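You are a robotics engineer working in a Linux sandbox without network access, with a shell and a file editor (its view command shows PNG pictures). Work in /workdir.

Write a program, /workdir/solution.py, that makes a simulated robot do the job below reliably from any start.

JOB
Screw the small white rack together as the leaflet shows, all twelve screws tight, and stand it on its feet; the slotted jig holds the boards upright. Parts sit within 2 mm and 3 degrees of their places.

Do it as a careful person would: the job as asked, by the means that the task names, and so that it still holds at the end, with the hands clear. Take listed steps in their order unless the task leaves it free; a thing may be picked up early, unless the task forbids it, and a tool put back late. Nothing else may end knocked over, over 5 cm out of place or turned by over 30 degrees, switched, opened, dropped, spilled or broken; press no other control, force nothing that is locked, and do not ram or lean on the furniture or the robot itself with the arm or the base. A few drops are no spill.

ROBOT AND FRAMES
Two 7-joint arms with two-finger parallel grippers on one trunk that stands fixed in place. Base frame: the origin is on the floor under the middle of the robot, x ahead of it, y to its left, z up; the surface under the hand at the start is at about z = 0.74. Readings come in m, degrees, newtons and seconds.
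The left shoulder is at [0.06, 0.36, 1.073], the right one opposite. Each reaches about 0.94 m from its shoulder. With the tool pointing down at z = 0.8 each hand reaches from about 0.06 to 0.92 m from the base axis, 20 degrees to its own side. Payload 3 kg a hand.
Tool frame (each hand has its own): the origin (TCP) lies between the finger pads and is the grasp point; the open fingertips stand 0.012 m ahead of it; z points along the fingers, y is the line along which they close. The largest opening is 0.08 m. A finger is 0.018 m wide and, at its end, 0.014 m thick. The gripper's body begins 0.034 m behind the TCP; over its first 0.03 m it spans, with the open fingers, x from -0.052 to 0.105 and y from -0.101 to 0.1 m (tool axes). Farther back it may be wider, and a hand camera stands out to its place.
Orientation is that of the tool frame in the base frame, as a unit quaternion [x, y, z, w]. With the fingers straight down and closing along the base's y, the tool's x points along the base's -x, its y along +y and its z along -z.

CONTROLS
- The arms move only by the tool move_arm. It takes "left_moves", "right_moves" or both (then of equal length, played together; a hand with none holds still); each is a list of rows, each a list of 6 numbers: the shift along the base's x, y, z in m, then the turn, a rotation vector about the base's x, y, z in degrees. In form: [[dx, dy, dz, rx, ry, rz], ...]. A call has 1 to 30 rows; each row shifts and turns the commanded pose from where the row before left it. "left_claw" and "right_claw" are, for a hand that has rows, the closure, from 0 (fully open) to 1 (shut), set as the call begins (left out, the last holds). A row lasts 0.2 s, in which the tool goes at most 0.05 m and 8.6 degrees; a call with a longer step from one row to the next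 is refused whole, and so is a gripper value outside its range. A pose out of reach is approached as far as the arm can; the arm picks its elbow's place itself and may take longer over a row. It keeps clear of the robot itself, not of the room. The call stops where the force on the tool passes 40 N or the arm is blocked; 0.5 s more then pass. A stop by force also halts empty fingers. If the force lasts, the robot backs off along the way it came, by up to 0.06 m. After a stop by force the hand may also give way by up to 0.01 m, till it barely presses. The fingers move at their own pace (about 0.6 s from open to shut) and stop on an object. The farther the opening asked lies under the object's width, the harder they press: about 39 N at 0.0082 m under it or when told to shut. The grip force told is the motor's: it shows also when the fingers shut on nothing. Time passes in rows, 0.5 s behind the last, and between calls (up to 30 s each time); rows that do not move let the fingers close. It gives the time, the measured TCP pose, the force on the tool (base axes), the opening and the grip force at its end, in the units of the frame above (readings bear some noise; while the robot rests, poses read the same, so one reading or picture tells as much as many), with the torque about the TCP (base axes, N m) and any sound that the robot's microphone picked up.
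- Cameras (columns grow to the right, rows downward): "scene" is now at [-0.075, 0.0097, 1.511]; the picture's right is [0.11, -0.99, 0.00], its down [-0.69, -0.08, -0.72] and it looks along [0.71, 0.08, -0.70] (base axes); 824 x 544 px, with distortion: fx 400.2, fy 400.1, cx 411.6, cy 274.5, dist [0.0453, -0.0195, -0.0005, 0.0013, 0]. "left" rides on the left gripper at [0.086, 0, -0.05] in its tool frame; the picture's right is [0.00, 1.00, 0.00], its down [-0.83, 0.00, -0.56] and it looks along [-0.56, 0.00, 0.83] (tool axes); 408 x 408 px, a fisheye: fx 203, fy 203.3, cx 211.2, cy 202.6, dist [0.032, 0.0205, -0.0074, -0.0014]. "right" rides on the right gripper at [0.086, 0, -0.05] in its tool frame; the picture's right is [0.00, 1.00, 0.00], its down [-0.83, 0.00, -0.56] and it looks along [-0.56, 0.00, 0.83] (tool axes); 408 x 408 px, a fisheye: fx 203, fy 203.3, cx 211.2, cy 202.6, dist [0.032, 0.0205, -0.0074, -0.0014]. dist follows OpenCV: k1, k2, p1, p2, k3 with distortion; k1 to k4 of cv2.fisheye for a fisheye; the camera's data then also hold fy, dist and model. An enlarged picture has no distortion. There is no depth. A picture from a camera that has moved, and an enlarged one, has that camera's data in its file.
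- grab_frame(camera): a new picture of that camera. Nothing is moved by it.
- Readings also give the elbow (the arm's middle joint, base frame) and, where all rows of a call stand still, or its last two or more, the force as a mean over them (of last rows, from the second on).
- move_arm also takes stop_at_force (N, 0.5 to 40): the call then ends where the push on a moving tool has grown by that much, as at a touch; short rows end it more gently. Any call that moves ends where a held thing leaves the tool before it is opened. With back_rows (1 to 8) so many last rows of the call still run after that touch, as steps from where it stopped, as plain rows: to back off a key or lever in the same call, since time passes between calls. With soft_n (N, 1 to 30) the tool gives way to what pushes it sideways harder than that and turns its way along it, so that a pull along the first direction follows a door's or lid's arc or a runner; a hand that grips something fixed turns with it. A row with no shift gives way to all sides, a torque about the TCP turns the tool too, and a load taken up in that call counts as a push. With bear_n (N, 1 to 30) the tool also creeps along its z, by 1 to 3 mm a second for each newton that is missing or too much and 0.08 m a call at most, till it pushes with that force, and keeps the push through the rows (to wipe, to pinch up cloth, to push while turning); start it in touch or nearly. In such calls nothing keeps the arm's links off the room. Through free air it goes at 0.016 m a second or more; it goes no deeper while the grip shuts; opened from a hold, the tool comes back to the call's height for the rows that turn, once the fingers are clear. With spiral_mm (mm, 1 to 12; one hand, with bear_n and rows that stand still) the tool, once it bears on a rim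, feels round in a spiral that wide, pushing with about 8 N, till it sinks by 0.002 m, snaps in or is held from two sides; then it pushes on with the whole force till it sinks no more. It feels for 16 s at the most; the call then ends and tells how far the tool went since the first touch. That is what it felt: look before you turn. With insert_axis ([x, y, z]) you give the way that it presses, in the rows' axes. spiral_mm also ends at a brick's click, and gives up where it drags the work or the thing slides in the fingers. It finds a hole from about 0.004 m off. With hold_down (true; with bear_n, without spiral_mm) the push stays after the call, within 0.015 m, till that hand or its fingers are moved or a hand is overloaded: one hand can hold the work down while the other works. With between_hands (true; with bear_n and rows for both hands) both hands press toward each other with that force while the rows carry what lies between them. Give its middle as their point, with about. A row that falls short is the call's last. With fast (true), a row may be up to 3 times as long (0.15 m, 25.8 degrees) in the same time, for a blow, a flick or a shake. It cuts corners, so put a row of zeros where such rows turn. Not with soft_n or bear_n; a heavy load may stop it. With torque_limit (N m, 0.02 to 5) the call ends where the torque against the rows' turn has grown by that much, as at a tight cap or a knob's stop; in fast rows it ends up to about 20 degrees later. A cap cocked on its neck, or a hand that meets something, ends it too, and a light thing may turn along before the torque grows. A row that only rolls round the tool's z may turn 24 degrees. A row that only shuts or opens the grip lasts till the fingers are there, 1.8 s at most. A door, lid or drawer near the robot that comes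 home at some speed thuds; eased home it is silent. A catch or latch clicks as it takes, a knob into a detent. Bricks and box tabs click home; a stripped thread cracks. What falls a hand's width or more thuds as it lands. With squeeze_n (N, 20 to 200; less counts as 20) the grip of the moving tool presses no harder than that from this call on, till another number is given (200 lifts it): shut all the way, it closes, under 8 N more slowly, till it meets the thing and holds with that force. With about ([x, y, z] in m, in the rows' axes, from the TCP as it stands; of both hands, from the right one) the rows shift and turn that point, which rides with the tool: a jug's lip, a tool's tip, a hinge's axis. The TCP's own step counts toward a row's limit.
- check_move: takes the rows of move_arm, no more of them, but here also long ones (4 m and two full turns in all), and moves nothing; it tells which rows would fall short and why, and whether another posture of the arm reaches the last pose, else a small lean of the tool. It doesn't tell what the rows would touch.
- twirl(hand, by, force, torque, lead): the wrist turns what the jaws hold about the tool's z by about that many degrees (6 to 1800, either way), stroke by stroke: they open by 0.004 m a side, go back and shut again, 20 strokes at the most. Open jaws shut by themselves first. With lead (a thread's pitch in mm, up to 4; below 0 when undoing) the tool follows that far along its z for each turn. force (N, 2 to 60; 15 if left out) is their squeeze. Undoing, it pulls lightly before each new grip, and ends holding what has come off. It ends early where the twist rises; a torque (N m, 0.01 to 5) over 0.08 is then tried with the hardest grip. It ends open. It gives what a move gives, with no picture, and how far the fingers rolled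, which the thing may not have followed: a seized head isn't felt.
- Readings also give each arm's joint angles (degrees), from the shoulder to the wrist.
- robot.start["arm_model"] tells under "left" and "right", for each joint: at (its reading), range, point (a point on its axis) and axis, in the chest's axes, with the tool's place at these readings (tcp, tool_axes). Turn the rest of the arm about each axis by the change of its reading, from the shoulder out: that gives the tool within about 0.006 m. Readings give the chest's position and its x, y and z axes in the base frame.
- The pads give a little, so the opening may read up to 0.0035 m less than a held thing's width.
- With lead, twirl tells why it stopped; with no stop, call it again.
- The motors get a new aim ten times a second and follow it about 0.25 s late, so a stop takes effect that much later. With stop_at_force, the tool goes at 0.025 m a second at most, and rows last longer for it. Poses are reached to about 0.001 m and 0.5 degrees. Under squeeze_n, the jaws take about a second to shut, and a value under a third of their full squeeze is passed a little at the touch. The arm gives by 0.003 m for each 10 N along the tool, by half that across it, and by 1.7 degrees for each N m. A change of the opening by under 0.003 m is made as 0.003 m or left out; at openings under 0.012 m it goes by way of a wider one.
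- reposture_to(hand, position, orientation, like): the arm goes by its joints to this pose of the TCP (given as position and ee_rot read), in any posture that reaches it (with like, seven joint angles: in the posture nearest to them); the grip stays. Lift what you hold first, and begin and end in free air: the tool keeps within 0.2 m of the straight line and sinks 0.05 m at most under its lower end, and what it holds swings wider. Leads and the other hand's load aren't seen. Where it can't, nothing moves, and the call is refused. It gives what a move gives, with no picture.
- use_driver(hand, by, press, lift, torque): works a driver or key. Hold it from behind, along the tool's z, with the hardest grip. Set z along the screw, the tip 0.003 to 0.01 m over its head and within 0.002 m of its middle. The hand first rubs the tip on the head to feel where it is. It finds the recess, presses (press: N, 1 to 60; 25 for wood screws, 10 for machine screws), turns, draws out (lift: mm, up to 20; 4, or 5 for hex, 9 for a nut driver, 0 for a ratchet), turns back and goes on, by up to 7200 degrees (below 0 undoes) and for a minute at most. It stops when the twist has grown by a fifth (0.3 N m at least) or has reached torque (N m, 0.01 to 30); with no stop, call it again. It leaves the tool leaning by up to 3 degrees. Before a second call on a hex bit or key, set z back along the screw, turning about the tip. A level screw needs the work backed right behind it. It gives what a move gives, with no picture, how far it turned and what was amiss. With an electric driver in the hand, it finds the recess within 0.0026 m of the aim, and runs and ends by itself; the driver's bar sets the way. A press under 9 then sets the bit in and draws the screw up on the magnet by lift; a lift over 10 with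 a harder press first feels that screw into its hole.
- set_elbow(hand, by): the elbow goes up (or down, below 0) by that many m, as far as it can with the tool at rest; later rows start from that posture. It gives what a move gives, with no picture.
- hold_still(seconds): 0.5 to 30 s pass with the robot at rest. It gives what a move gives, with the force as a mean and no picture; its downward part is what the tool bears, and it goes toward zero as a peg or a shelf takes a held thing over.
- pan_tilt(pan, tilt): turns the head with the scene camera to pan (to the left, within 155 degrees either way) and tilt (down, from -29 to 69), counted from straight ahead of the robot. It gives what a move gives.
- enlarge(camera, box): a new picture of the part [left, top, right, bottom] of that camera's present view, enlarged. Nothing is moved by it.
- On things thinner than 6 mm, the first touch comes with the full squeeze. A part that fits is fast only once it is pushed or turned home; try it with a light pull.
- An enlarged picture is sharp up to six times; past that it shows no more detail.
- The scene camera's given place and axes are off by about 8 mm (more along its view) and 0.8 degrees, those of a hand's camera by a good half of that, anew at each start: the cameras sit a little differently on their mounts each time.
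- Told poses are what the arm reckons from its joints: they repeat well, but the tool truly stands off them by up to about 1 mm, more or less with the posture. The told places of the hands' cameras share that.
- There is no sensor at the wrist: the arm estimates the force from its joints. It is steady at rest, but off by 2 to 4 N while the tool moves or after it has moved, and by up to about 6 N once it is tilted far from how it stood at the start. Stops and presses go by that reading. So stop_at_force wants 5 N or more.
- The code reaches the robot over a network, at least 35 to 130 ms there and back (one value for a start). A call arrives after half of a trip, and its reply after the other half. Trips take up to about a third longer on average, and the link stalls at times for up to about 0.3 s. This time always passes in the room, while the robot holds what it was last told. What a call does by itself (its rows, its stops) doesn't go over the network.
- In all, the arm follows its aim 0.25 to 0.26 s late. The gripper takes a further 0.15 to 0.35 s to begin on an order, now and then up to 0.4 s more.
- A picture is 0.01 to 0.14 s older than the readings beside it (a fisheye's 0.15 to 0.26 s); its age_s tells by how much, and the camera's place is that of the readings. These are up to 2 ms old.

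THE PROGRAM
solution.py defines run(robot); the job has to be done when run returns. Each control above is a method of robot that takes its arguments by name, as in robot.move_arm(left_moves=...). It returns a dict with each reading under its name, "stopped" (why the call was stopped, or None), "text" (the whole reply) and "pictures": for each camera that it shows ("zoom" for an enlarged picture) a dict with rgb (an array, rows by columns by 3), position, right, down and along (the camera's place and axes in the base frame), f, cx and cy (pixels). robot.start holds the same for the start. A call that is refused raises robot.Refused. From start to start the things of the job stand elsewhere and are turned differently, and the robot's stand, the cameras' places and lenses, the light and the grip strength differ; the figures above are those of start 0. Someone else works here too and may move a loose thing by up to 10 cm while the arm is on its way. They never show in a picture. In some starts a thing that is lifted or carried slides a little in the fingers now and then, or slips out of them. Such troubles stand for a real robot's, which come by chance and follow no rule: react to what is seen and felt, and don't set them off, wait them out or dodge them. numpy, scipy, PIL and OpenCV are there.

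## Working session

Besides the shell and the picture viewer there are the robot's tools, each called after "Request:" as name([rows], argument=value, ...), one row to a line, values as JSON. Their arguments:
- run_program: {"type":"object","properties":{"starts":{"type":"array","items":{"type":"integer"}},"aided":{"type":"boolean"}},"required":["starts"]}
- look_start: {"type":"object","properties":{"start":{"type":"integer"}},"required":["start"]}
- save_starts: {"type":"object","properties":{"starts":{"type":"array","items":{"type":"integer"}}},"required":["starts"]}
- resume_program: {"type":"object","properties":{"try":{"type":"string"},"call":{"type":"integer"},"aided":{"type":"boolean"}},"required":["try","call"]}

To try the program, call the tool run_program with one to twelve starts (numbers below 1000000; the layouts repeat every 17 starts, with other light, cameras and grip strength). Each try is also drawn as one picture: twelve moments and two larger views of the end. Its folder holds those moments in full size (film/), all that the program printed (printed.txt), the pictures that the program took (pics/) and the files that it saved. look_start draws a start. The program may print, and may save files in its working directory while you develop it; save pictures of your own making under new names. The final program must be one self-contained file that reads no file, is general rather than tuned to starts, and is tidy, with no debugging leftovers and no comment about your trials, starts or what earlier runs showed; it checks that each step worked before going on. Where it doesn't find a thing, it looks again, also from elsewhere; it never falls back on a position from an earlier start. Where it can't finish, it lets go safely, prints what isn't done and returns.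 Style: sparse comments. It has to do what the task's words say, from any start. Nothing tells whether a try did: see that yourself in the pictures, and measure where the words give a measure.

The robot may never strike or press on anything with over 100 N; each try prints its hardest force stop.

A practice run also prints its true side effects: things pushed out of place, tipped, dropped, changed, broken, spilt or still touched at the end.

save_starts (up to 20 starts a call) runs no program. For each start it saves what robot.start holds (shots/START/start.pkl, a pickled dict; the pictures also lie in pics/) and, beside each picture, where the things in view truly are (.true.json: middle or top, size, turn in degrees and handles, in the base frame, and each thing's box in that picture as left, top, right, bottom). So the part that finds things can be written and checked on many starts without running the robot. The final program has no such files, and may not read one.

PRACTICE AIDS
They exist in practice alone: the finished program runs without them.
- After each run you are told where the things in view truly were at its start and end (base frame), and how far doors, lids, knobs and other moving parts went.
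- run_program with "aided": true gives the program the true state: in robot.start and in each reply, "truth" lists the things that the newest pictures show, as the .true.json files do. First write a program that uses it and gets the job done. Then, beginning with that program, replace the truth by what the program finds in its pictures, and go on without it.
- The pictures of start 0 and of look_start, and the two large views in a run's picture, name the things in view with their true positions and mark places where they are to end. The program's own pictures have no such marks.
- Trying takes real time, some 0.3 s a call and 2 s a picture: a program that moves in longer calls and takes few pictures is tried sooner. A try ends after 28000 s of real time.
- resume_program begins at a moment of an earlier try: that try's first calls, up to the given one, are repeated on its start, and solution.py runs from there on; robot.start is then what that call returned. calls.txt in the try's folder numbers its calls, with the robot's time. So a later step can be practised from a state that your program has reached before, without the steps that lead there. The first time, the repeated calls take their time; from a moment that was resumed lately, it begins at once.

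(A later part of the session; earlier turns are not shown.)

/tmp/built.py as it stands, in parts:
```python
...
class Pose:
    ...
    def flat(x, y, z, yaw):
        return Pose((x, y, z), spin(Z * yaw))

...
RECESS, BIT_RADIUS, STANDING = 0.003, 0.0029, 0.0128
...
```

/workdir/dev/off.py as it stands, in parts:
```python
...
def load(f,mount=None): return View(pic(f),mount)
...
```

```bash
cd /workdir; wc -l src/*.py; diff -rq src /tmp/src_055pre; cat src/j_driving.py
```

```text
   209 src/a_geometry.py
   255 src/b_arm.py
    56 src/c_view.py
   125 src/d_shapes.py
   195 src/e_find.py
   114 src/e_screws.py
   224 src/f_bench.py
   161 src/g_stock.py
   252 src/h_parts.py
   104 src/h_tool.py
   584 src/i_screws.py
   192 src/j_driving.py
   157 src/k_rack.py
  2628 total


# ---------------------------------------------------------------- driving screws

RECESS, BIT_RADIUS, STANDING = 0.003, 0.0029, 0.0128
AROUND = [(0, 0), (-1, 0), (1, 0), (0, 1), (0, -1), (-1.4, 1.2), (1.4, -1.2), (1.4, 1.2), (-1.4, -1.2)]
HOLE_RIM, HEAD_RIM = (COUNTERSINK, 3, 115), (HEAD_RADIUS, 65, 180)


def rim_marks(view, disc, pose, reach, cover):
    """Marks on a dark disc, given as its radius and the span of angles from the camera's side that are free."""
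    near = heading(pose.local(view.pose.p))
    spokes = np.array([level(near + sign * angle) for angle in range(*disc[1:], 6) for sign in (-1, 1)])
    return trace(view, pose, spokes * disc[0], np.cross(Z, spokes), reach, cover, dark=True)


def find_rim(views, place, disc):
    pose, share, _ = refine(disc, views, Pose(place), FREE[:len(views) + 1], (0.003, 0.0015, 0.0006), rim_marks)
    return pose.p if share > 0.65 else None


def find_stud(views, hole):
    """Where a hole and the head of the screw in it are, as the second of two views shows them."""
    places = [find_rim([view], hole, HOLE_RIM) for view in views]
    if any(place is None for place in places):
        raise Trouble('the hole is not where it was')
    views[0].pose += places[1] - places[0]
    for height in (0.0145, 0.009, 0.003):
        head = find_rim(views, places[1] + Z * height, HEAD_RIM)
        if head is not None and np.linalg.norm((head - places[1])[:2]) < 0.0035:
            return places[1], head
    raise Trouble('no screw shows in the hole')


def find_bit(view, pose, pitch=0.0002):
    """A point on the ray to the tip of a bit near the pose, which shows dark before the white frame."""
    side = unit(np.cross(Z, pose.local(view.pose.p)))
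    points = grid(pose @ Pose(R=np.c_[side, Z, np.cross(side, Z)]), (0.011, 0.024), pitch)
    plan = cv2.GaussianBlur(view.plan(points)[..., 2], (0, 0), 1)
    y, x = np.mgrid[-15:33, -25:26] * pitch
    outside = abs(x) - np.minimum(0.0003 + 0.42 * y, BIT_RADIUS)
    score = 1.0
    for sign in (-1, 1):
        light, dark = ((sign * x >= 0) & (abs(outside - band) < 0.0006) for band in (0.0006, -0.0006))
        dark &= y > 0
        score *= np.maximum(cv2.matchTemplate(plan, np.float32(light / light.sum() - dark / dark.sum()), cv2.TM_CCORR), 0)
    _, contrast, _, (column, row) = cv2.minMaxLoc(score)
    if contrast < 0.2 ** 2:
        raise Trouble('the tip of the bit does not show')
    return points[row + 15, column + 25]


class Driller(Fitter):
    """Works the electric driver."""

    def around(self, step):
        yaw = self.driver.pose.yaw
        return [(level(yaw) * along + level(yaw + 90) * across) * step for along, across in AROUND]

    def gauge_bit(self, rung):
        """Measure where the bit's tip is in the hand: by a picture of it before a rung, and by a touch on that."""
        arm = self.right
        hover = self.upright_over(rung, PROUD + 0.014, 0.035)
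        tip, ray = hover(arm.grip.p), hover.R @ (arm.grip.p - arm.mount.p)
        self.travel(arm, hover + (rung - tip + ray * (tip - rung)[2] / ray[2]), margin=0.005, rest=2)
        view = arm.look(self.driver.pose(Boxes([(-0.012, 0.012), (-0.012, 0.012), (-0.005, 0.015)]).corners()))
        ray = view.tool.local(find_bit(view, view.tool @ arm.grip)) - arm.mount.p

        def place_tip(longer):
            axis = arm.grip.R[:, 2]
            tip = arm.mount.p + ray * ((arm.grip.p - arm.mount.p) @ axis - longer) / (ray @ axis)
            self.note('bit', arm.grip.local(tip) * 1e3)
            arm.grip = Pose(tip, spin_between(arm.grip.p, tip) @ arm.grip.R)

        place_tip(0)
        above = Pose.holding(arm.grip.p, rung + Z * 0.008, arm.aim.R)
        if not (arm.move(above + Z * 0.012, above, step=0.005, feel=True, stop_at_force=6)
                or arm.move(above - Z * 0.02, step=0.0015, feel=True, stop_at_force=6)):
            raise Trouble('the frame is not felt under the bit')
        longer = arm.exact()(arm.grip.p)[2] - rung[2]
        arm.back_off(Z * (PROUD + 0.014), step=0.015)
        if abs(longer) > 0.012:
            raise Trouble('the frame is not felt under the bit')
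        place_tip(longer)

    def look_at_stud(self, index, sides=(0.07, 0)):
        arm, views, expected = self.right, [], self.frame.pose(HOLES[index])
        hover = self.upright_over(expected, PROUD + 0.014, 0.035)
        for side in sides:
            self.travel(arm, hover - hover.R[:, 1] * side, margin=0.005, rest=2)
            views.append(arm.look(expected + STUD.grown(0.01).corners()))
        hole, head = find_stud(views, expected)
        self.note('stud', index, (hole - expected) * 1e3, (head - hole) * 1e3)
        self.frame.pose += (hole - expected) / 2
        return hole, head

    def seat_bit(self, head):
        """Set the bit down on and around the head's middle till it sinks well below the top, as seen or as felt."""
        arm, top, offsets = self.right, head[2], self.around(0.0012)
        for offset in offsets[:5] + offsets[:3]:
            above = np.r_[head[:2], top + 0.003] + offset
            arm.move(arm.aim + (above - self.bit()), step=0.008, rest=2)
            self.aim_bit(above)
            arm.move(arm.aim - Z * 0.006, step=0.002, rest=5, bear_n=5, **DOWN)
            depth = top - self.bit()[2]
            self.note('seat', (self.bit() - head) * 1e3, arm.force)
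            if RECESS / 2 < depth < RECESS + 0.003:
                return
            arm.back_off(Z * (max(depth, 0) + 0.003), step=0.003)
            if depth > RECESS:
                break
            top = min(top - min(depth, 0), head[2] + RECESS)
        arm.move(arm.aim + Z * 0.012)
        raise Trouble('the bit does not find the recess')

    def start_screw(self, pilot):
        """Hang a screw that stands beside its pilot hole over it by the bit's magnet, and press till it bites."""
        arm, start, sunk = self.right, self.bit()[2], 0
        for offset in self.around(0.0013):
            arm.back_off(Z * (sunk + 0.004), step=0.002, rest=2)
            self.aim_bit(np.r_[pilot[:2], start + 0.001] + offset)
            arm.move(arm.aim - Z * 0.002, arm.aim - Z * 0.004 - level(self.driver.pose.yaw) * 0.001, step=0.001)
            arm.move(rest=10, bear_n=12, **DOWN)
            self.note('pressed', (self.bit() - pilot) * 1e3, arm.force)
            sunk = max(start - self.bit()[2], 0)
            # One that goes all the way down has slipped off the board.
            if 0.002 < sunk < 0.009:
                return
        arm.back_off(Z * (sunk + 0.008), step=0.002)
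        raise Trouble('the screw does not bite')

    def run_driver(self, depth):
        """Press on the seated driver, which starts it, till it stalls; gives the height of its tip then."""
        arm = self.right
        arm.move(arm.aim - Z * depth, step=0.0006, bear_n=24, **DOWN)
        for _ in range(8):
            last = self.bit()[2]
            arm.move(rest=8, bear_n=28, **DOWN)
            self.note('run', (self.bit()[2] - self.frame.pose.p[2]) * 1e3, arm.force, arm.reading('wrist_torque'))
            if self.bit()[2] > last - 0.0003:
                break
        stalled = self.bit()[2]
        arm.back_off(Z * 0.012, step=0.004)
        arm.move(arm.aim + Z * 0.022)
        return stalled

    def drive(self, index):
        """Drive a screw till the driver stalls with its head flush."""
        self.take_driver()
        if self.frame_moved:
            self.sight(self.right, self.frame, PAST_DRIVER, FLAT)
        self.frame_moved = True
        self.gauge_bit(self.frame.pose(HOLES[index] * X))
        hole, head = self.look_at_stud(index)
        self.frame_moved, proud = False, head[2] - hole[2]
        if proud < 0.005 and index not in self.begun:
            self.loose.remove(index)
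            self.used, self.counted = self.used - 1, False
            return
        # A screw that stands in its pilot hole sinks no farther by itself, however low the pictures put it.
        if proud > STANDING - 0.0025 and index not in self.begun:
            head[2] = max(head[2], hole[2] + STANDING)
        self.seat_bit(head)
        if self.bit()[2] > hole[2] + STANDING - 0.0006:
            self.start_screw(hole + self.misses[index] * (not self.tight))
        self.begun.add(index)
        sunk = hole[2] - self.run_driver(min(proud, PROUD - 0.003))
        self.frame_moved = True
        hole, head = self.look_at_stud(index, (0, 0.07))
        self.frame_moved = False
        if sunk < RECESS - 0.0015 or head[2] > hole[2] + 0.0022:
            raise Trouble('the screw does not go home')
        self.loose.remove(index)
        self.tight.append(index)

    def screw_frame(self):
        """Fix the frame that lies on the boards, from the bottom board to the top one."""
        self.begun = set()
        for _ in range(4):
            for index in sorted(range(len(HOLES)), key=lambda k: self.frame.pose(HOLES[k]) @ [0.3, 1, 0]):
                if index not in self.loose + self.tight:
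                    self.persist(self.set_screw, index, tries=14)
            self.park(self.left)
            for index in sorted(self.loose):
                self.persist(self.drive, index, tries=6)
                if index not in self.tight:
                    break
            self.persist(self.return_driver)
            self.persist(self.square_driver)
            if len(self.tight) == len(HOLES):
                return
        raise Trouble('screws keep falling out of their holes')
```

```bash
cd /workdir; cat src/h_tool.py; grep -n "bit\|trying" runs/055_start100/notes.txt | tail -40 | cut -c1-200
```

```text
# ---------------------------------------------------------------- the electric driver

DRIVER_GRIP = Pose((0, 0, 0.198), attitude(0, 35))
PAST_DRIVER = (0, 35, -20, 0.38, 0)


def driver_turn(view, seat, pitch=0.0005):
    """How far the driver is turned from its seat, by the cross on its top and its red way bar; 0 if they don't show."""
    plan = view.plan(grid(seat @ Pose(Z * 0.22), 0.022, pitch))[..., 0]
    spots = np.dstack(np.mgrid[-18:19, -18:19][::-1]) * pitch

    def match(turn):
        near, far = np.sort(abs(spots @ spin(Z * turn)[:2, :2])).transpose(2, 0, 1)
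        cross = np.float32(np.clip((0.0012 - near) / pitch, 0, 1) * (far < 0.006))
        return cv2.matchTemplate(-plan, cross, cv2.TM_CCOEFF_NORMED).max()

    def redness(turn):
        bar = seat.turned(spin(Z * turn)) @ Pose((-0.029, 0, 0.106))
        red, green, blue = view.sample(view.project(grid(bar, 0.005, 0.001))).T
        return np.percentile(red - green - 2 * abs(green - blue), 80)

    square = max(range(-44, 46, 2), key=match)
    if match(square) < 0.65:
        return 0
    return next((turn for turn in square + np.array([0, 90, -90]) if redness(turn) > 0.3), square)


class Toolkeeper(Joiner):
    """Takes the electric driver, aims it and puts it back."""

    def check_holder(self):
        """Measure the holder; gives the driver's seat in it."""
        self.sight(self.right, self.holder, PAST_DRIVER, FLAT)
        self.hand_driver.pose = self.holder.pose
        return self.holder.pose @ Pose(DRIVER_HOLE)

    def grip_driver(self):
        arm, goal = self.right, self.driver.pose @ DRIVER_GRIP
        self.travel(arm, goal - goal.R[:, 2] * 0.06, width=0.066)
        arm.move(goal, step=0.01, stop_at_force=10)
        arm.settle(goal, tries=1)
        arm.take(self.driver, 0.042)

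    def leave_driver(self):
        self.right.release(0.066)
        self.right.back_off(-self.right.aim.R[:, 2] * 0.06, step=0.015)

    def square_driver(self):
        """Turn the driver back where it has spun in its stand; its handle is square, so any two faces serve."""
        arm, driver = self.right, self.driver
        for _ in range(4):
            driver.pose = seat = self.check_holder()
            turn = driver_turn(arm.look(driver.corners(0.02)), seat)
            self.note('driver turn', turn)
            if abs(turn) < 5:
                return
            start = (abs(turn) + 30) % 90 - 30
            driver.pose, end = (seat.turned(spin(Z * np.sign(turn) * angle)) for angle in (start, max(start - abs(turn), -45)))
            self.grip_driver()
            arm.move(arm.carrying(end), turn=5, feel=True, stop_at_force=15)
            self.leave_driver()

    def take_driver(self):
        arm = self.right
        if arm.held is not self.driver:
            self.square_driver()
            self.grip_driver()
        if (rise := self.table + STAND + 0.013 - self.bit()[2]) > 0.002:
            arm.move(arm.aim + Z * rise, step=0.008, stop_at_force=20)

    def return_driver(self):
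        arm = self.right
        self.take_driver()
        seat = arm.carrying(self.check_holder())
        self.travel(arm, seat + Z * (STAND + 0.004), margin=0.005, rest=2)
        arm.settle(seat + Z * (STAND - PLATE + 0.003), arm.grip.p)
        self.note('down', arm.move(seat - Z * 0.004, step=0.004, feel=True, stop_at_force=8), (arm.told.p - seat.p) * 1e3, arm.force)
        if arm.told.p[2] > seat.p[2] + 0.01:
            arm.move(rest=3, bear_n=7, spiral_mm=4, **DOWN)
            self.note('spiral', (arm.told.p - seat.p) * 1e3)
        if arm.told.p[2] > seat.p[2] + 0.01:
            arm.back_off(Z * (seat.p[2] + STAND + 0.01 - arm.told.p[2]), step=0.008)
            raise Trouble('the driver does not go into its stand')
        self.leave_driver()

    def bit(self):
        return self.right.told(self.right.grip.p)

    def aim_bit(self, place):
        arm = self.right
        arm.settle(Pose.holding(arm.grip.p, place, arm.aim.R), arm.grip.p)

    def upright_over(self, place, height, clear):
        """The tool pose that holds the upright thing with its origin so high over a place, turned to be in reach."""
        arm, boxes = self.right, self.obstacles() + self.left.body()
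        bearing = heading(place - arm.links.shoulder)
        for yaw in bearing + np.array([-15, -5, -25, 5, -35, 15]):
            pose = arm.carrying(Pose.flat(*(place + Z * height), yaw))
            if (self.room(arm, [pose + level(bearing) * 0.008], Boxes()) > 0
                    and arm.hand(pose - Z * clear, load=False).gap(boxes) > 0.004):
                return pose
        raise Trouble('the place is out of reach')
193: 748.8 #547 the screw has rolled; trying again
231: 877.3 #638 bit [-0.3008  0.0061 -0.    ]
232: 883.3 #642 bit [-0.5159  0.0104  1.0251]
238: 909.0 #663 bit [-0.7838  1.0076 -0.    ]
239: 914.9 #667 bit [-0.3559  0.007   0.7014]
244: 937.5 #685 bit [-1.6041  0.0316  0.    ]
245: 943.5 #689 bit [-0.1955  0.0039  0.3821]
251: 969.3 #710 bit [-0.0118 -0.5999  0.    ]
252: 975.3 #714 bit [-0.4938  0.0099  0.9629]
258:1000.2 #733 bit [-0.7052  0.6097  0.    ]
259:1006.3 #737 bit [-0.2427  0.0048  0.4695]
265:1033.1 #759 bit [ 0. -0.  0.]
266:1039.1 #763 bit [-0.1361  0.0027  0.2625]
391:1503.4 #1088 the fingers missed the screw; trying again
432:1726.0 #1231 bit [ 1.41  -0.627 -0.   ]
433:1732.2 #1235 bit [-0.2832  0.0037  0.5694]
439:1758.1 #1256 bit [ 0.0947 -0.4017  0.    ]
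440:1764.1 #1260 bit [-0.3925  0.0051  0.7865]
446:1791.5 #1282 bit [ 8.5997  6.2009 -0.    ]
447:1798.3 #1286 bit [-3.3714  0.0404  6.8681]
450:1807.5 #1295 the bit does not find the recess; trying again
451:1808.7 #1297 bit [ 8.0626  4.8842 -0.    ]
452:1814.1 #1299 the frame is not felt under the bit; trying again
454:1818.4 #1305 bit [ 9.416   4.7156 -0.    ]
455:1823.7 #1307 the frame is not felt under the bit; trying again
457:1829.2 #1314 bit [ 9.4857  4.0521 -0.    ]
458:1834.5 #1316 the frame is not felt under the bit; trying again
460:1838.7 #1322 the tip of the bit does not show; trying again
```

```bash
cd /workdir; cat src/f_bench.py
```

```text
# ---------------------------------------------------------------- the bench

def viewpoint(target, yaw, tilt, ahead, distance):
    """The tool pose whose camera has the target `ahead` degrees before the tool's axis."""
    return Pose.holding(CAMERA.p + spin(-Y * ahead) @ Z * distance, target, attitude(yaw, tilt))


class Bench:
    """The robot, what is known of the things, and moves that keep clear of them."""

    def __init__(self, robot):
        self.robot, self.state = robot, robot.start
        self.lens = dict(robot.start['pictures'])
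        self.left, self.right = Arm(self, 'left'), Arm(self, 'right')
        self.scene_fix = Pose()
        self.table, self.table_front = 0.74, 0.4
        self.things = []

    def call(self, name, **arguments):
        try:
            reply = getattr(self.robot, name)(**arguments)
        except self.robot.Refused as refusal:
            raise Barred(f'{name} was refused: {refusal}') from None
        if 'left_position' in reply:
            self.state = reply
        return reply

    def enlarge(self, camera, pixels, pad):
        size = np.array(self.lens[camera]['rgb'].shape[1::-1], float)
        low, high = np.clip(pixels.min(0) - pad, 0, size), np.clip(pixels.max(0) + pad, 0, size)
        half = size / 2 * np.clip(((high - low) / size).max(), 1 / 6, 1)
        middle = np.clip((low + high) / 2, half, size - half)
        box = [int(round(v)) for v in (*(middle - half), *(middle + half))]
        return self.call('enlarge', camera=camera, box=box)['pictures']['zoom']

    def scene(self, points):
        lens = self.lens['scene']
        local = (np.reshape(points, (-1, 3)) - lens['position']) @ np.c_[lens['right'], lens['down'], lens['along']]
        view = View(self.enlarge('scene', np.array([lens['cx'], lens['cy']]) + lens['f'] * local[:, :2] / local[:, 2:], 8))
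        view.pose = view.pose @ self.scene_fix
        return view

    def overview(self):
        return [self.scene([(x, y, self.table + 0.04) for x in (0.5, 1.0) for y in span])
                for span in ((-0.1, 0.68), (-0.6, 0.18))]

    def obstacles(self, without=()):
        boxes = Boxes([(self.table_front - 0.01, 1.5), (-0.9, 0.9), (self.table - 0.04, self.table)])
        for thing in self.things:
            if thing not in (*without, self.left.held, self.right.held):
                boxes += thing.solid
        return boxes

    def other(self, arm):
        return self.left if arm is self.right else self.right

    def room(self, arm, poses, boxes, width=None, start=None, spare=0.0, sway=0.0):
        """The least gap along the poses, from the joints `start` or in easy postures; -1 where the arm can't follow.

        Each pose's gap counts less its `spare`, and that of the arm's links less `sway`."""
        least, last = 1.0, start
        for pose, less in zip(poses, np.broadcast_to(spare, len(poses))):
            joints = arm.links.easy(pose) if start is None else arm.links.nearest(pose, last)
            if joints is None or last is not None and abs(joints - last).max() > 45:
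                return -1.0
            last = joints
            least = min(least, (arm.hand(pose, width) + arm.links.boxes(joints).grown(sway)).gap(boxes) - less)
            if least < -0.005:
                break
        return least

    def route(self, arm, start, goal, width=None, margin=0.01, without=()):
        """Poses that lead up, across and down to the goal, as low as is clear; or None."""
        boxes = self.obstacles(without) + self.other(arm).body()
        ends = [arm.links.easy(pose, 0) for pose in (start, goal)]
        if ends[1] is None:
            return None
        halfway = arm.links.frames((ends[0] + ends[1]) / 2)[-1] if ends[0] is not None else None
        for (roomy, sway), back, z in itertools.product(((0.022, 0.015), (0.022, 0), (margin, 0)), (0, 0.08, 0.16),
                                                        [0, *np.arange(self.table + 0.04, 1.25, 0.025)]):
            up, down = (pose.at_height(max(z, pose.p[2])) for pose in (start, goal))
            if z and z < min(start.p[2], goal.p[2]):
                continue
            way = [up, down]
            if back or halfway is not None and abs(ends[0] - ends[1])[6] > 100:
                R = halfway.R if halfway is not None else goal.R
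                way.insert(1, Pose((up.p + down.p) / 2 - X * back, R))
            across = [up] + [pose for a, b in zip(way, way[1:]) for pose in a.toward(b, 0.02, 8)]
            # The arm cuts corners and sways, so the way keeps farther off things than its ends have to.
            far = np.array([min(np.dot(pose.apart(end), [1, 0.001]) for end in (start, goal)) for pose in across])
            spare = np.clip(margin + 0.3 * far, margin, max(roomy, margin))
            if self.room(arm, across, boxes, width, spare=spare, sway=sway) >= 0:
                return [pose for pose, before in zip(way + [goal], [start] + way) if max(pose.apart(before)) > 1e-4]
        return None

    def swing(self, arm, goal, margin=0.02):
        """Go by the joints, from and to as low above the ends as is clear, for a change of posture."""
        boxes = self.obstacles() + self.other(arm).body()
        for rise, drop in sorted(itertools.product(np.arange(0, 0.25, 0.04), repeat=2), key=sum):
            up, down = arm.aim + Z * rise, goal + Z * drop
            first, last = arm.links.nearest(up, arm.joints), arm.links.easy(down)
            if last is None:
                last = next(iter(arm.links.roomy(down)), None)
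            if first is None or last is None:
                continue
            if all((arm.hand(arm.links.frames(joints)[-1]) + arm.links.boxes(joints)).gap(boxes) > margin
                   for joints in np.linspace(first, last, 25)):
                if rise:
                    arm.move(up)
                arm.reposture(down, last)
                return
        raise Barred(f'no clear way for the {arm.side} hand')

    def travel(self, arm, goal, width=None, margin=0.01, without=(), **options):
        if arm.links.nearest(arm.aim, arm.joints) is None:
            arm.back_off(unit(arm.links.shoulder - arm.aim.p) * 0.04, step=0.01, stop_at_force=8)
        arm.raise_elbow()
        way = None if arm.flipped else self.route(arm, arm.aim, goal, max(arm.width, width or 0), margin, without)
        if way is None:
            self.swing(arm, goal)
        arm.move(*way or [goal], width=width, **options)
        if arm.told.apart(goal)[0] > 0.002:
            arm.aim = arm.told
            arm.move(goal, **options)

    def park(self, arm):
        place = Pose((0.42, 0.52 if arm is self.left else -0.44, 1.06), attitude())
        if arm.aim.apart(place)[0] > 0.01:
            self.travel(arm, place)

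    def take_stance(self, arm, target, stance, width=None):
        """Bring the camera to a stance (yaw, tilt, ahead, distance, sideways) toward the target, if it can get there."""
        yaw, tilt, ahead, distance, sideways = stance
        bearing = heading(target - arm.links.shoulder) / 2
        for more in (0, 8, 16):
            pose = viewpoint(target, bearing + yaw, tilt + more, ahead, distance) + level(bearing + 90) * sideways
            if self.room(arm, [pose], self.obstacles() + self.other(arm).body(), OPEN) > 0.02:
                with contextlib.suppress(Barred):
                    self.travel(arm, pose, width, 0.02, rest=2)
                    return True
        return False

    def survey(self, arm, target, points, stances, width=None):
        views = [arm.look(points) for stance in stances if self.take_stance(arm, target, stance, width)]
        if not views:
            raise Trouble(f'the {arm.side} camera cannot get a view')
        return views

    def touch(self, arm, place, yaw):
        """The height at which the shut fingers meet a firm surface near the place."""
        for tilt in (0, 10, 20):
            R = attitude(yaw, tilt)
            above = Pose(place + Z * (0.012 + reach_down(R)), R)
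            if arm.links.easy(above - Z * 0.02) is not None:
                break
        self.travel(arm, above + Z * 0.015, width=0)
        arm.move(above, step=0.008, rest=1)
        if not arm.move(above - Z * 0.024, step=0.003, feel=True, stop_at_force=6):
            raise Trouble('nothing was felt where the frame was seen')
        height = arm.exact().p[2] - reach_down(R)
        arm.move(above + Z * 0.03)
        return height

    def calibrate(self, arm, frame):
        """Find the hand camera's true mount from the holes of a frame and a touch on it; gives the frame's pose."""
        shape = FRAMES[0]
        first = self.survey(arm, frame.p, frame.p + [(x, y, 0) for x in (-0.15, 0.15) for y in (-0.22, 0.22)],
                            [(0, 10, 15, 0.28, 0)])
        frame = locate(LADDER, first, frame.p, (0.11, 0.11), frame.yaw, 32)[0][0]
        views = self.survey(arm, frame.p, frame(HOLES * [1.15, 1.5, 1]), [
            (0, 10, 20, 0.22, 0), (50, 10, 28, 0.26, 0), (0, 15, 20, 0.24, -0.07), (-50, 10, 28, 0.26, 0),
            (0, 15, 20, 0.24, 0.07), (0, -5, 45, 0.32, 0), (0, 25, -5, 0.32, 0), (0, 38, 5, 0.22, 0)])
        seen = [(view, marks) for view in views if (marks := hole_marks(view, shape, frame, 0.018))]
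        if len(seen) < 5:
            raise Trouble('too few views of the frame to calibrate on')
        units = np.array([1e-3] * 3 + [0.1] * 3)

        def errors(change, height):
            for view, _ in seen:
                view.pose = view.tool @ CAMERA.nudged(change[:6] * units)
            moved = frame.nudged(change[6:] * units)
            return np.r_[np.concatenate([misfit(view, marks, moved) for view, marks in seen]) * 1e3,
                         change[:6] * 0.01, change[9:11] * 0.05, [(moved.p[2] - height) * 1e3] * 8 if height else []]

        fit = least_squares(errors, np.zeros(12), loss='soft_l1', f_scale=0.2, args=(None,))
        if np.percentile(abs(fit.fun), 85) > 0.9:
            raise Trouble('the views of the frame disagree')
        middle = frame.nudged(fit.x[6:] * units).p
        height = self.touch(arm, middle, 0)
        self.note('touch', (height - middle[2]) * 1e3)
        if abs(height - middle[2]) > 0.007:
            raise Trouble('the frame is not where it was')
        fit = least_squares(errors, fit.x, loss='soft_l1', f_scale=0.2, args=(height,))
        arm.mount = CAMERA.nudged(fit.x[:6] * units)
        return frame.nudged(fit.x[6:] * units)

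    def calibrate_scene(self, frame):
        """Correct the scene camera's pose by a frame whose true pose is known."""
        view = self.scene(frame(HOLES * 1.6))
        marks = hole_marks(view, FRAMES[0], locate(LADDER, [view], frame.p, (0.04, 0.04), frame.yaw, 8, 1)[0][0], 0.01)
        if marks is None or len(marks[0]) < 8:
            return
        told, units = view.pose, np.array([0.008] * 3 + [0.8] * 3)

        def errors(change):
            view.pose = told.nudged(change * units)
            return np.r_[misfit(view, marks, frame) / 3e-4, change]

        self.scene_fix = self.scene_fix.nudged(least_squares(errors, np.zeros(6), loss='soft_l1', f_scale=3).x * units)

    def persist(self, step, *arguments, tries=4):
        """Do a step, and after a trouble do it again from where things are."""
        for attempt in range(1, tries + 1):
            try:
                return step(*arguments)
            except Trouble as trouble:
                if attempt == tries:
                    raise Failure(trouble) from None
                self.note(f'{trouble}; trying again')

    def note(self, *words):
        print(f'{self.state["t"]:6.1f}', *words, flush=True)
```

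```bash
cd /workdir; cat > /tmp/b1.py <<'E'
import pickle, numpy as np, cv2
D=pickle.load(open('/tmp/bits.pkl','rb'))
print(len(D), D[0][:3], D[0][3].shape)
sel=[i for i,d in enumerate(D) if '100' in str(d[0]).split('start')[-1]]
for i in sel: print(i,D[i][:3])
rng=np.random.default_rng(1)
show=sel[-8:]+list(rng.choice(len(D),12,replace=False))
ims=[]
for i in show:
    p=D[i][3].astype(np.float32)
    im=np.exp(p); im=im/np.percentile(im,99)
    im=(np.clip(im,0,1)**1*255).astype(np.uint8)[::-1]
    ims.append(np.ascontiguousarray(im[...,::-1]))
rows=[np.hstack(ims[k:k+10]) for k in (0,10)]
cv2.imwrite('/tmp/a.png',np.vstack(rows))
E
python3 /tmp/b1.py; sed -n 1,60p src/c_view.py
```

```text
415 ('_start68', 654, ([0.7912, 0.7906, 0.0], [-0.652, 0.0126, 1.1884])) (341, 161, 3)
265 ('start100', 638, ([-0.3008, 0.0061, -0.0], [-0.5159, 0.0104, 1.0251]))
266 ('start100', 663, ([-0.7838, 1.0076, -0.0], [-0.3559, 0.007, 0.7014]))
267 ('start100', 685, ([-1.6041, 0.0316, 0.0], [-0.1955, 0.0039, 0.3821]))
268 ('start100', 710, ([-0.0118, -0.5999, 0.0], [-0.4938, 0.0099, 0.9629]))
269 ('start100', 733, ([-0.7052, 0.6097, 0.0], [-0.2427, 0.0048, 0.4695]))
270 ('start100', 759, ([0.0, -0.0, 0.0], [-0.1361, 0.0027, 0.2625]))
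271 ('start100', 1231, ([1.41, -0.627, -0.0], [-0.2832, 0.0037, 0.5694]))
272 ('start100', 1256, ([0.0947, -0.4017, 0.0], [-0.3925, 0.0051, 0.7865]))
273 ('start100', 1282, ([8.5997, 6.2009, -0.0], [-3.3714, 0.0404, 6.8681]))
274 ('start100', 1297, ([8.0626, 4.8842, -0.0], None))
275 ('start100', 1305, ([9.416, 4.7156, -0.0], None))
276 ('start100', 1314, ([9.4857, 4.0521, -0.0], None))


# ---------------------------------------------------------------- pictures

class View:
    """An undistorted picture with its camera's pose."""

    def __init__(self, picture, mount=None):
        self.rgb = np.asarray(picture['rgb'])
        self.f, self.c = picture['f'], np.array([picture['cx'], picture['cy']])
        axes = np.c_[picture['right'], picture['down'], picture['along']]
        self.pose = Pose(picture['position'], Rotation.from_matrix(axes).as_matrix())
        self.tool = self.pose @ CAMERA.inverse()
        if mount is not None:
            self.pose = self.tool @ mount
        self.log = np.log(self.rgb.astype(np.float32) + 12)

    def project(self, points):
        local = self.pose.local(points)
        return self.c + self.f * local[..., :2] / np.maximum(local[..., 2:], 1e-4)

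    def rays(self, pixels):
        flat = (np.asarray(pixels, float) - self.c) / self.f
        return unit(np.concatenate([flat, np.ones_like(flat[..., :1])], -1) @ self.pose.R.T)

    def hit(self, pixels, point, normal=Z):
        """Where the pixels' rays meet a plane."""
        rays = self.rays(pixels)
        return self.pose.p + rays * (((point - self.pose.p) @ normal) / (rays @ normal))[..., None]

    def sees(self, points, border=2):
        pixels = self.project(points)
        return ((pixels > border) & (pixels < np.array(self.rgb.shape[1::-1]) - 1 - border)).all(-1)

    def scale(self, point):
        """Pixels to the metre at a point."""
        return self.f / self.pose.local(point)[..., 2]

    def sample(self, pixels, image=None):
        pixels = np.asarray(pixels, np.float32)
        return cv2.remap(self.log if image is None else image, pixels[..., 0], pixels[..., 1], cv2.INTER_LINEAR,
                         borderMode=cv2.BORDER_REPLICATE)

    def plan(self, points):
        """The picture (log of RGB) at a grid of points, smoothed to suit the grid."""
        rows, columns = points.shape[:2]
        pitch = np.linalg.norm(points[0, 1] - points[0, 0]) * abs(self.scale(points[rows // 2, columns // 2]))
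        image = cv2.GaussianBlur(self.log, (0, 0), min(0.4 * pitch, 5)) if pitch > 1.3 else None
        return self.sample(self.project(points), image)


def grid(pose, half, pitch):
    """Points on the pose's xy plane; rows run along its y, columns along its x."""
    nx, ny = (int(round(h / pitch)) for h in np.broadcast_to(half, 2))
    y, x = np.mgrid[-ny:ny + 1, -nx:nx + 1] * pitch
    return pose(np.dstack([x, y, np.zeros_like(x)]))
```

View /tmp/a.png

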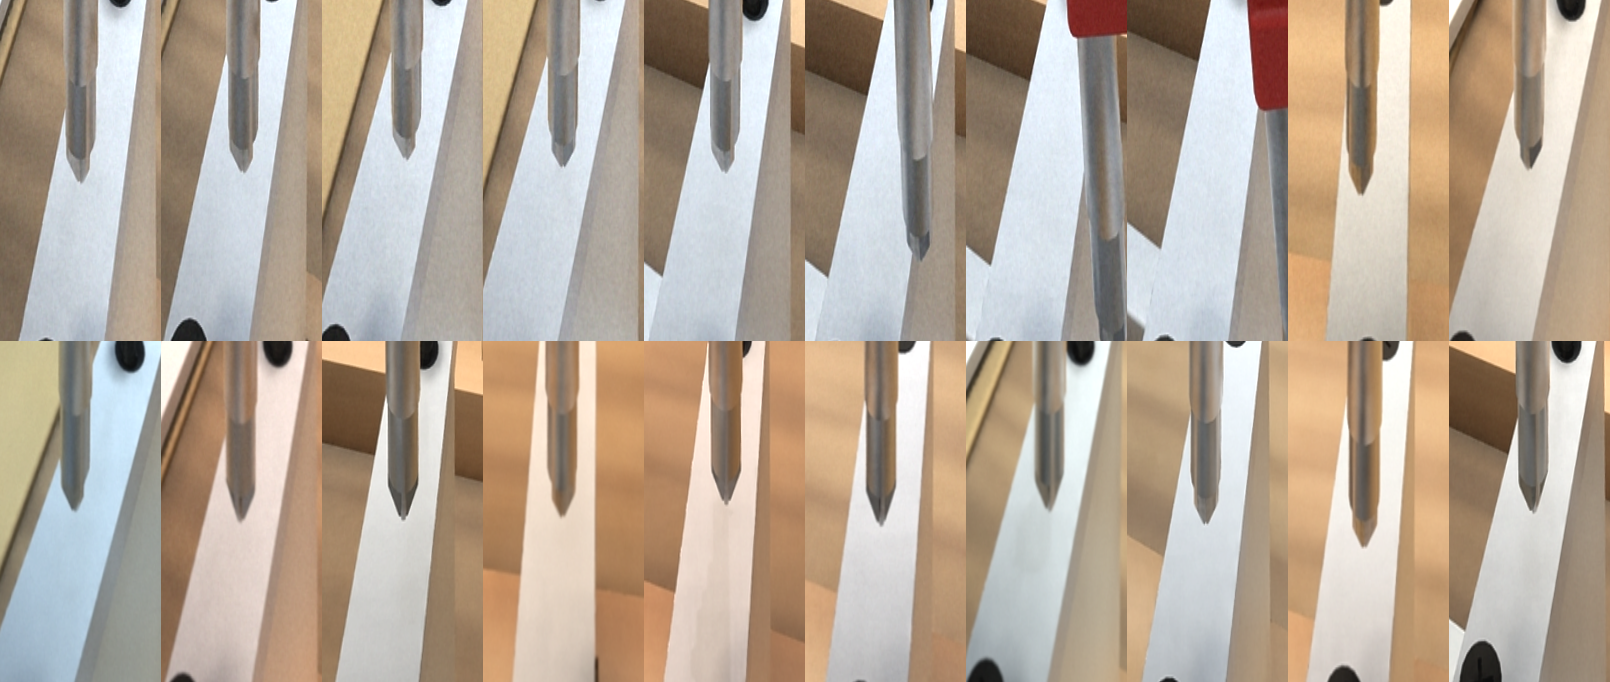

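```bash
cd /workdir; cat > /tmp/b2.py <<'E'
import pickle, numpy as np, cv2
D=pickle.load(open('/tmp/bits.pkl','rb'))
pitch=0.0002; BIT_RADIUS=0.0029
def crop(p,hx,hy):
    nx,ny=int(round(hx/pitch)),int(round(hy/pitch))
    return p[170-ny:170+ny+1,80-nx:80+nx+1]
def base(P,top=33,hx=.011,hy=.024,clip=None):
    plan=cv2.GaussianBlur(np.ascontiguousarray(crop(P,hx,hy)[...,2]),(0,0),1)
    if clip is not None: plan=np.maximum(plan,np.percentile(plan,90)-clip)
    y,x=np.mgrid[-15:top,-25:26]*pitch
    outside=abs(x)-np.minimum(0.0003+0.42*y,BIT_RADIUS)
    score=1.0
    for sign in(-1,1):
        light,dark=((sign*x>=0)&(abs(outside-band)<0.0006) for band in(0.0006,-0.0006))
        dark&=y>0
        score*=np.maximum(cv2.matchTemplate(plan,np.float32(light/light.sum()-dark/dark.sum()),cv2.TM_CCORR),0)
    yy,xx=np.mgrid[:score.shape[0],:score.shape[1]]
    return np.sqrt(score),(xx+25)*pitch*1e3-hx*1e3,(yy+15)*pitch*1e3-hy*1e3
if __name__=='__main__':
  for i in (271,272,273):
    s,x,y=base(D[i][3].astype(np.float32))
    k=s.argmax(); print(i,s.max(),x.flat[k],y.flat[k]); m=np.hypot(x,y)<5; k=(s*m).argmax(); print('  near',s.flat[k],x.flat[k],y.flat[k])
  out=[]
  for i,d in enumerate(D):
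    if i in (274,275,276): continue
    s,x,y=base(d[3].astype(np.float32))
    m=(abs(x)<4.5)&(abs(y)<10); k=(s*m).argmax()
    far=np.hypot(x-x.flat[k],(y-y.flat[k])/2)>3; j=(s*far).argmax()
    out.append((i,s.flat[k],x.flat[k],y.flat[k],s.flat[j],x.flat[j],y.flat[j]))
  out=np.array(out); np.set_printoptions(precision=2,suppress=True)
  print(np.percentile(out[:,1],[0,1,5,50])); print(np.percentile(out[:,2],[0,1,50,99,100]),np.percentile(out[:,3],[0,1,50,99,100]))
  print(out[np.argsort(out[:,1]/out[:,4])[:12]])
E
python3 /tmp/b2.py
```

```text
271 0.42627457 0.6000000000000014 2.8000000000000007
  near 0.42627457 0.6000000000000014 2.8000000000000007
272 0.44958058 1.7763568394002505e-15 0.40000000000000213
  near 0.44958058 1.7763568394002505e-15 0.40000000000000213
273 0.47614855 -5.6 15.199999999999996
  near 0.39538077 -0.1999999999999993 0.0
[0.4  0.44 0.51 0.68]
[-2.4  -1.6  -0.2   1.38  3.2 ] [-8.8  -7.38 -1.6   3.2   5.6 ]
[[273.     0.4   -0.2    0.     0.48  -5.6   15.2 ]
 [387.     0.56  -0.2   -1.4    0.51  -6.     9.4 ]
 [226.     0.59   0.2   -2.6    0.51  -6.     6.8 ]
 [414.     0.61   0.4   -2.4    0.46  -5.6    8.  ]
 [200.     0.53   0.    -6.     0.39  -4.6   11.8 ]
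 [ 21.     0.58  -0.6   -6.2    0.42  -5.4    9.2 ]
 [410.     0.63  -0.6   -2.     0.44  -6.    13.6 ]
 [361.     0.71  -0.4   -2.4    0.49  -6.     4.8 ]
 [398.     0.59  -0.6   -3.     0.41  -5.6   12.6 ]
 [ 84.     0.65   0.6   -1.     0.44  -5.8   13.6 ]
 [ 79.     0.67  -0.8   -1.2    0.46  -5.8   15.2 ]
 [162.     0.64   0.2    0.2    0.43  -4.6   14.6 ]]
```

```bash
cd /workdir; cat > /tmp/b3.py <<'E'
import sys; sys.path.insert(0,'/tmp')
from b2 import *
np.set_printoptions(precision=2,suppress=True)
ref={}
for name,kw in [('base',{}),('clip.9',dict(clip=.9)),('clip.7',dict(clip=.7)),('top45',dict(top=45)),('top55',dict(top=55)),('top45clip.8',dict(top=45,clip=.8))]:
  out=[]
  for i,d in enumerate(D):
    if i in (274,275,276): continue
    s,x,y=base(d[3].astype(np.float32),**kw)
    m=(abs(x)<4.2)&(abs(y)<10); k=(s*m).argmax()
    far=np.hypot(x-x.flat[k],(y-y.flat[k])/2)>3; j=(s*far).argmax()
    w=s*np.exp(-.5*((x/7)**2+(y/20)**2)); j2=(w*far).argmax(); k2=w.argmax()
    ref.setdefault(i,(x.flat[k],y.flat[k]))
    out.append((s.flat[k],s.flat[k]/s.flat[j],w.flat[k]/w.flat[j2],x.flat[k2]-ref[i][0],y.flat[k2]-ref[i][1]))
  out=np.array(out)
  print(name,'min s',out[:,0].min(),'ratio',np.sort(out[:,1])[:4],'with prior',np.sort(out[:,2])[:4],'dx',out[:,3].mean(),abs(out[:,3]).max(),'dy',out[:,4].mean(),out[:,4].std(),abs(out[:,4]).max())
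E
python3 /tmp/b3.py
```

```text
base min s 0.39538076519966125 ratio [0.83 1.1  1.15 1.32] with prior [1.5  1.75 1.77 1.88] dx 8.623091453399273e-18 0.20000000000000107 dy 0.010679611650485398 0.05290148631388465 0.20000000000000284
clip.9 min s 0.39422428607940674 ratio [2.03 2.18 2.22 2.23] with prior [2.1  2.22 2.27 2.28] dx 0.0024271844660194303 0.20000000000000107 dy -0.07330097087378662 0.10687882939953415 0.40000000000000213
clip.7 min s 0.3905090093612671 ratio [2.57 2.86 2.89 2.92] with prior [3.01 3.06 3.25 3.26] dx 0.002912621359223308 0.20000000000000107 dy -0.2572815533980585 0.1401122585626566 0.7999999999999972
top45 min s 0.39452797174453735 ratio [0.98 1.31 1.33 1.62] with prior [1.69 1.7  1.76 1.77] dx 0.008737864077669915 0.20000000000000107 dy -0.005339805825242946 0.12334587516553053 0.20000000000000284
top55 min s 0.3845427930355072 ratio [1.16 1.45 1.5  1.54] with prior [1.51 1.59 1.59 1.59] dx 0.007766990291262151 0.3999999999999986 dy -0.044174757281553574 0.13105267800143902 0.40000000000000213
top45clip.8 min s 0.37844258546829224 ratio [1.86 1.86 1.93 1.96] with prior [1.91 1.94 1.94 1.96] dx 0.010194174757281581 0.20000000000000107 dy -0.16165048543689348 0.1460987635586168 0.5999999999999979
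```

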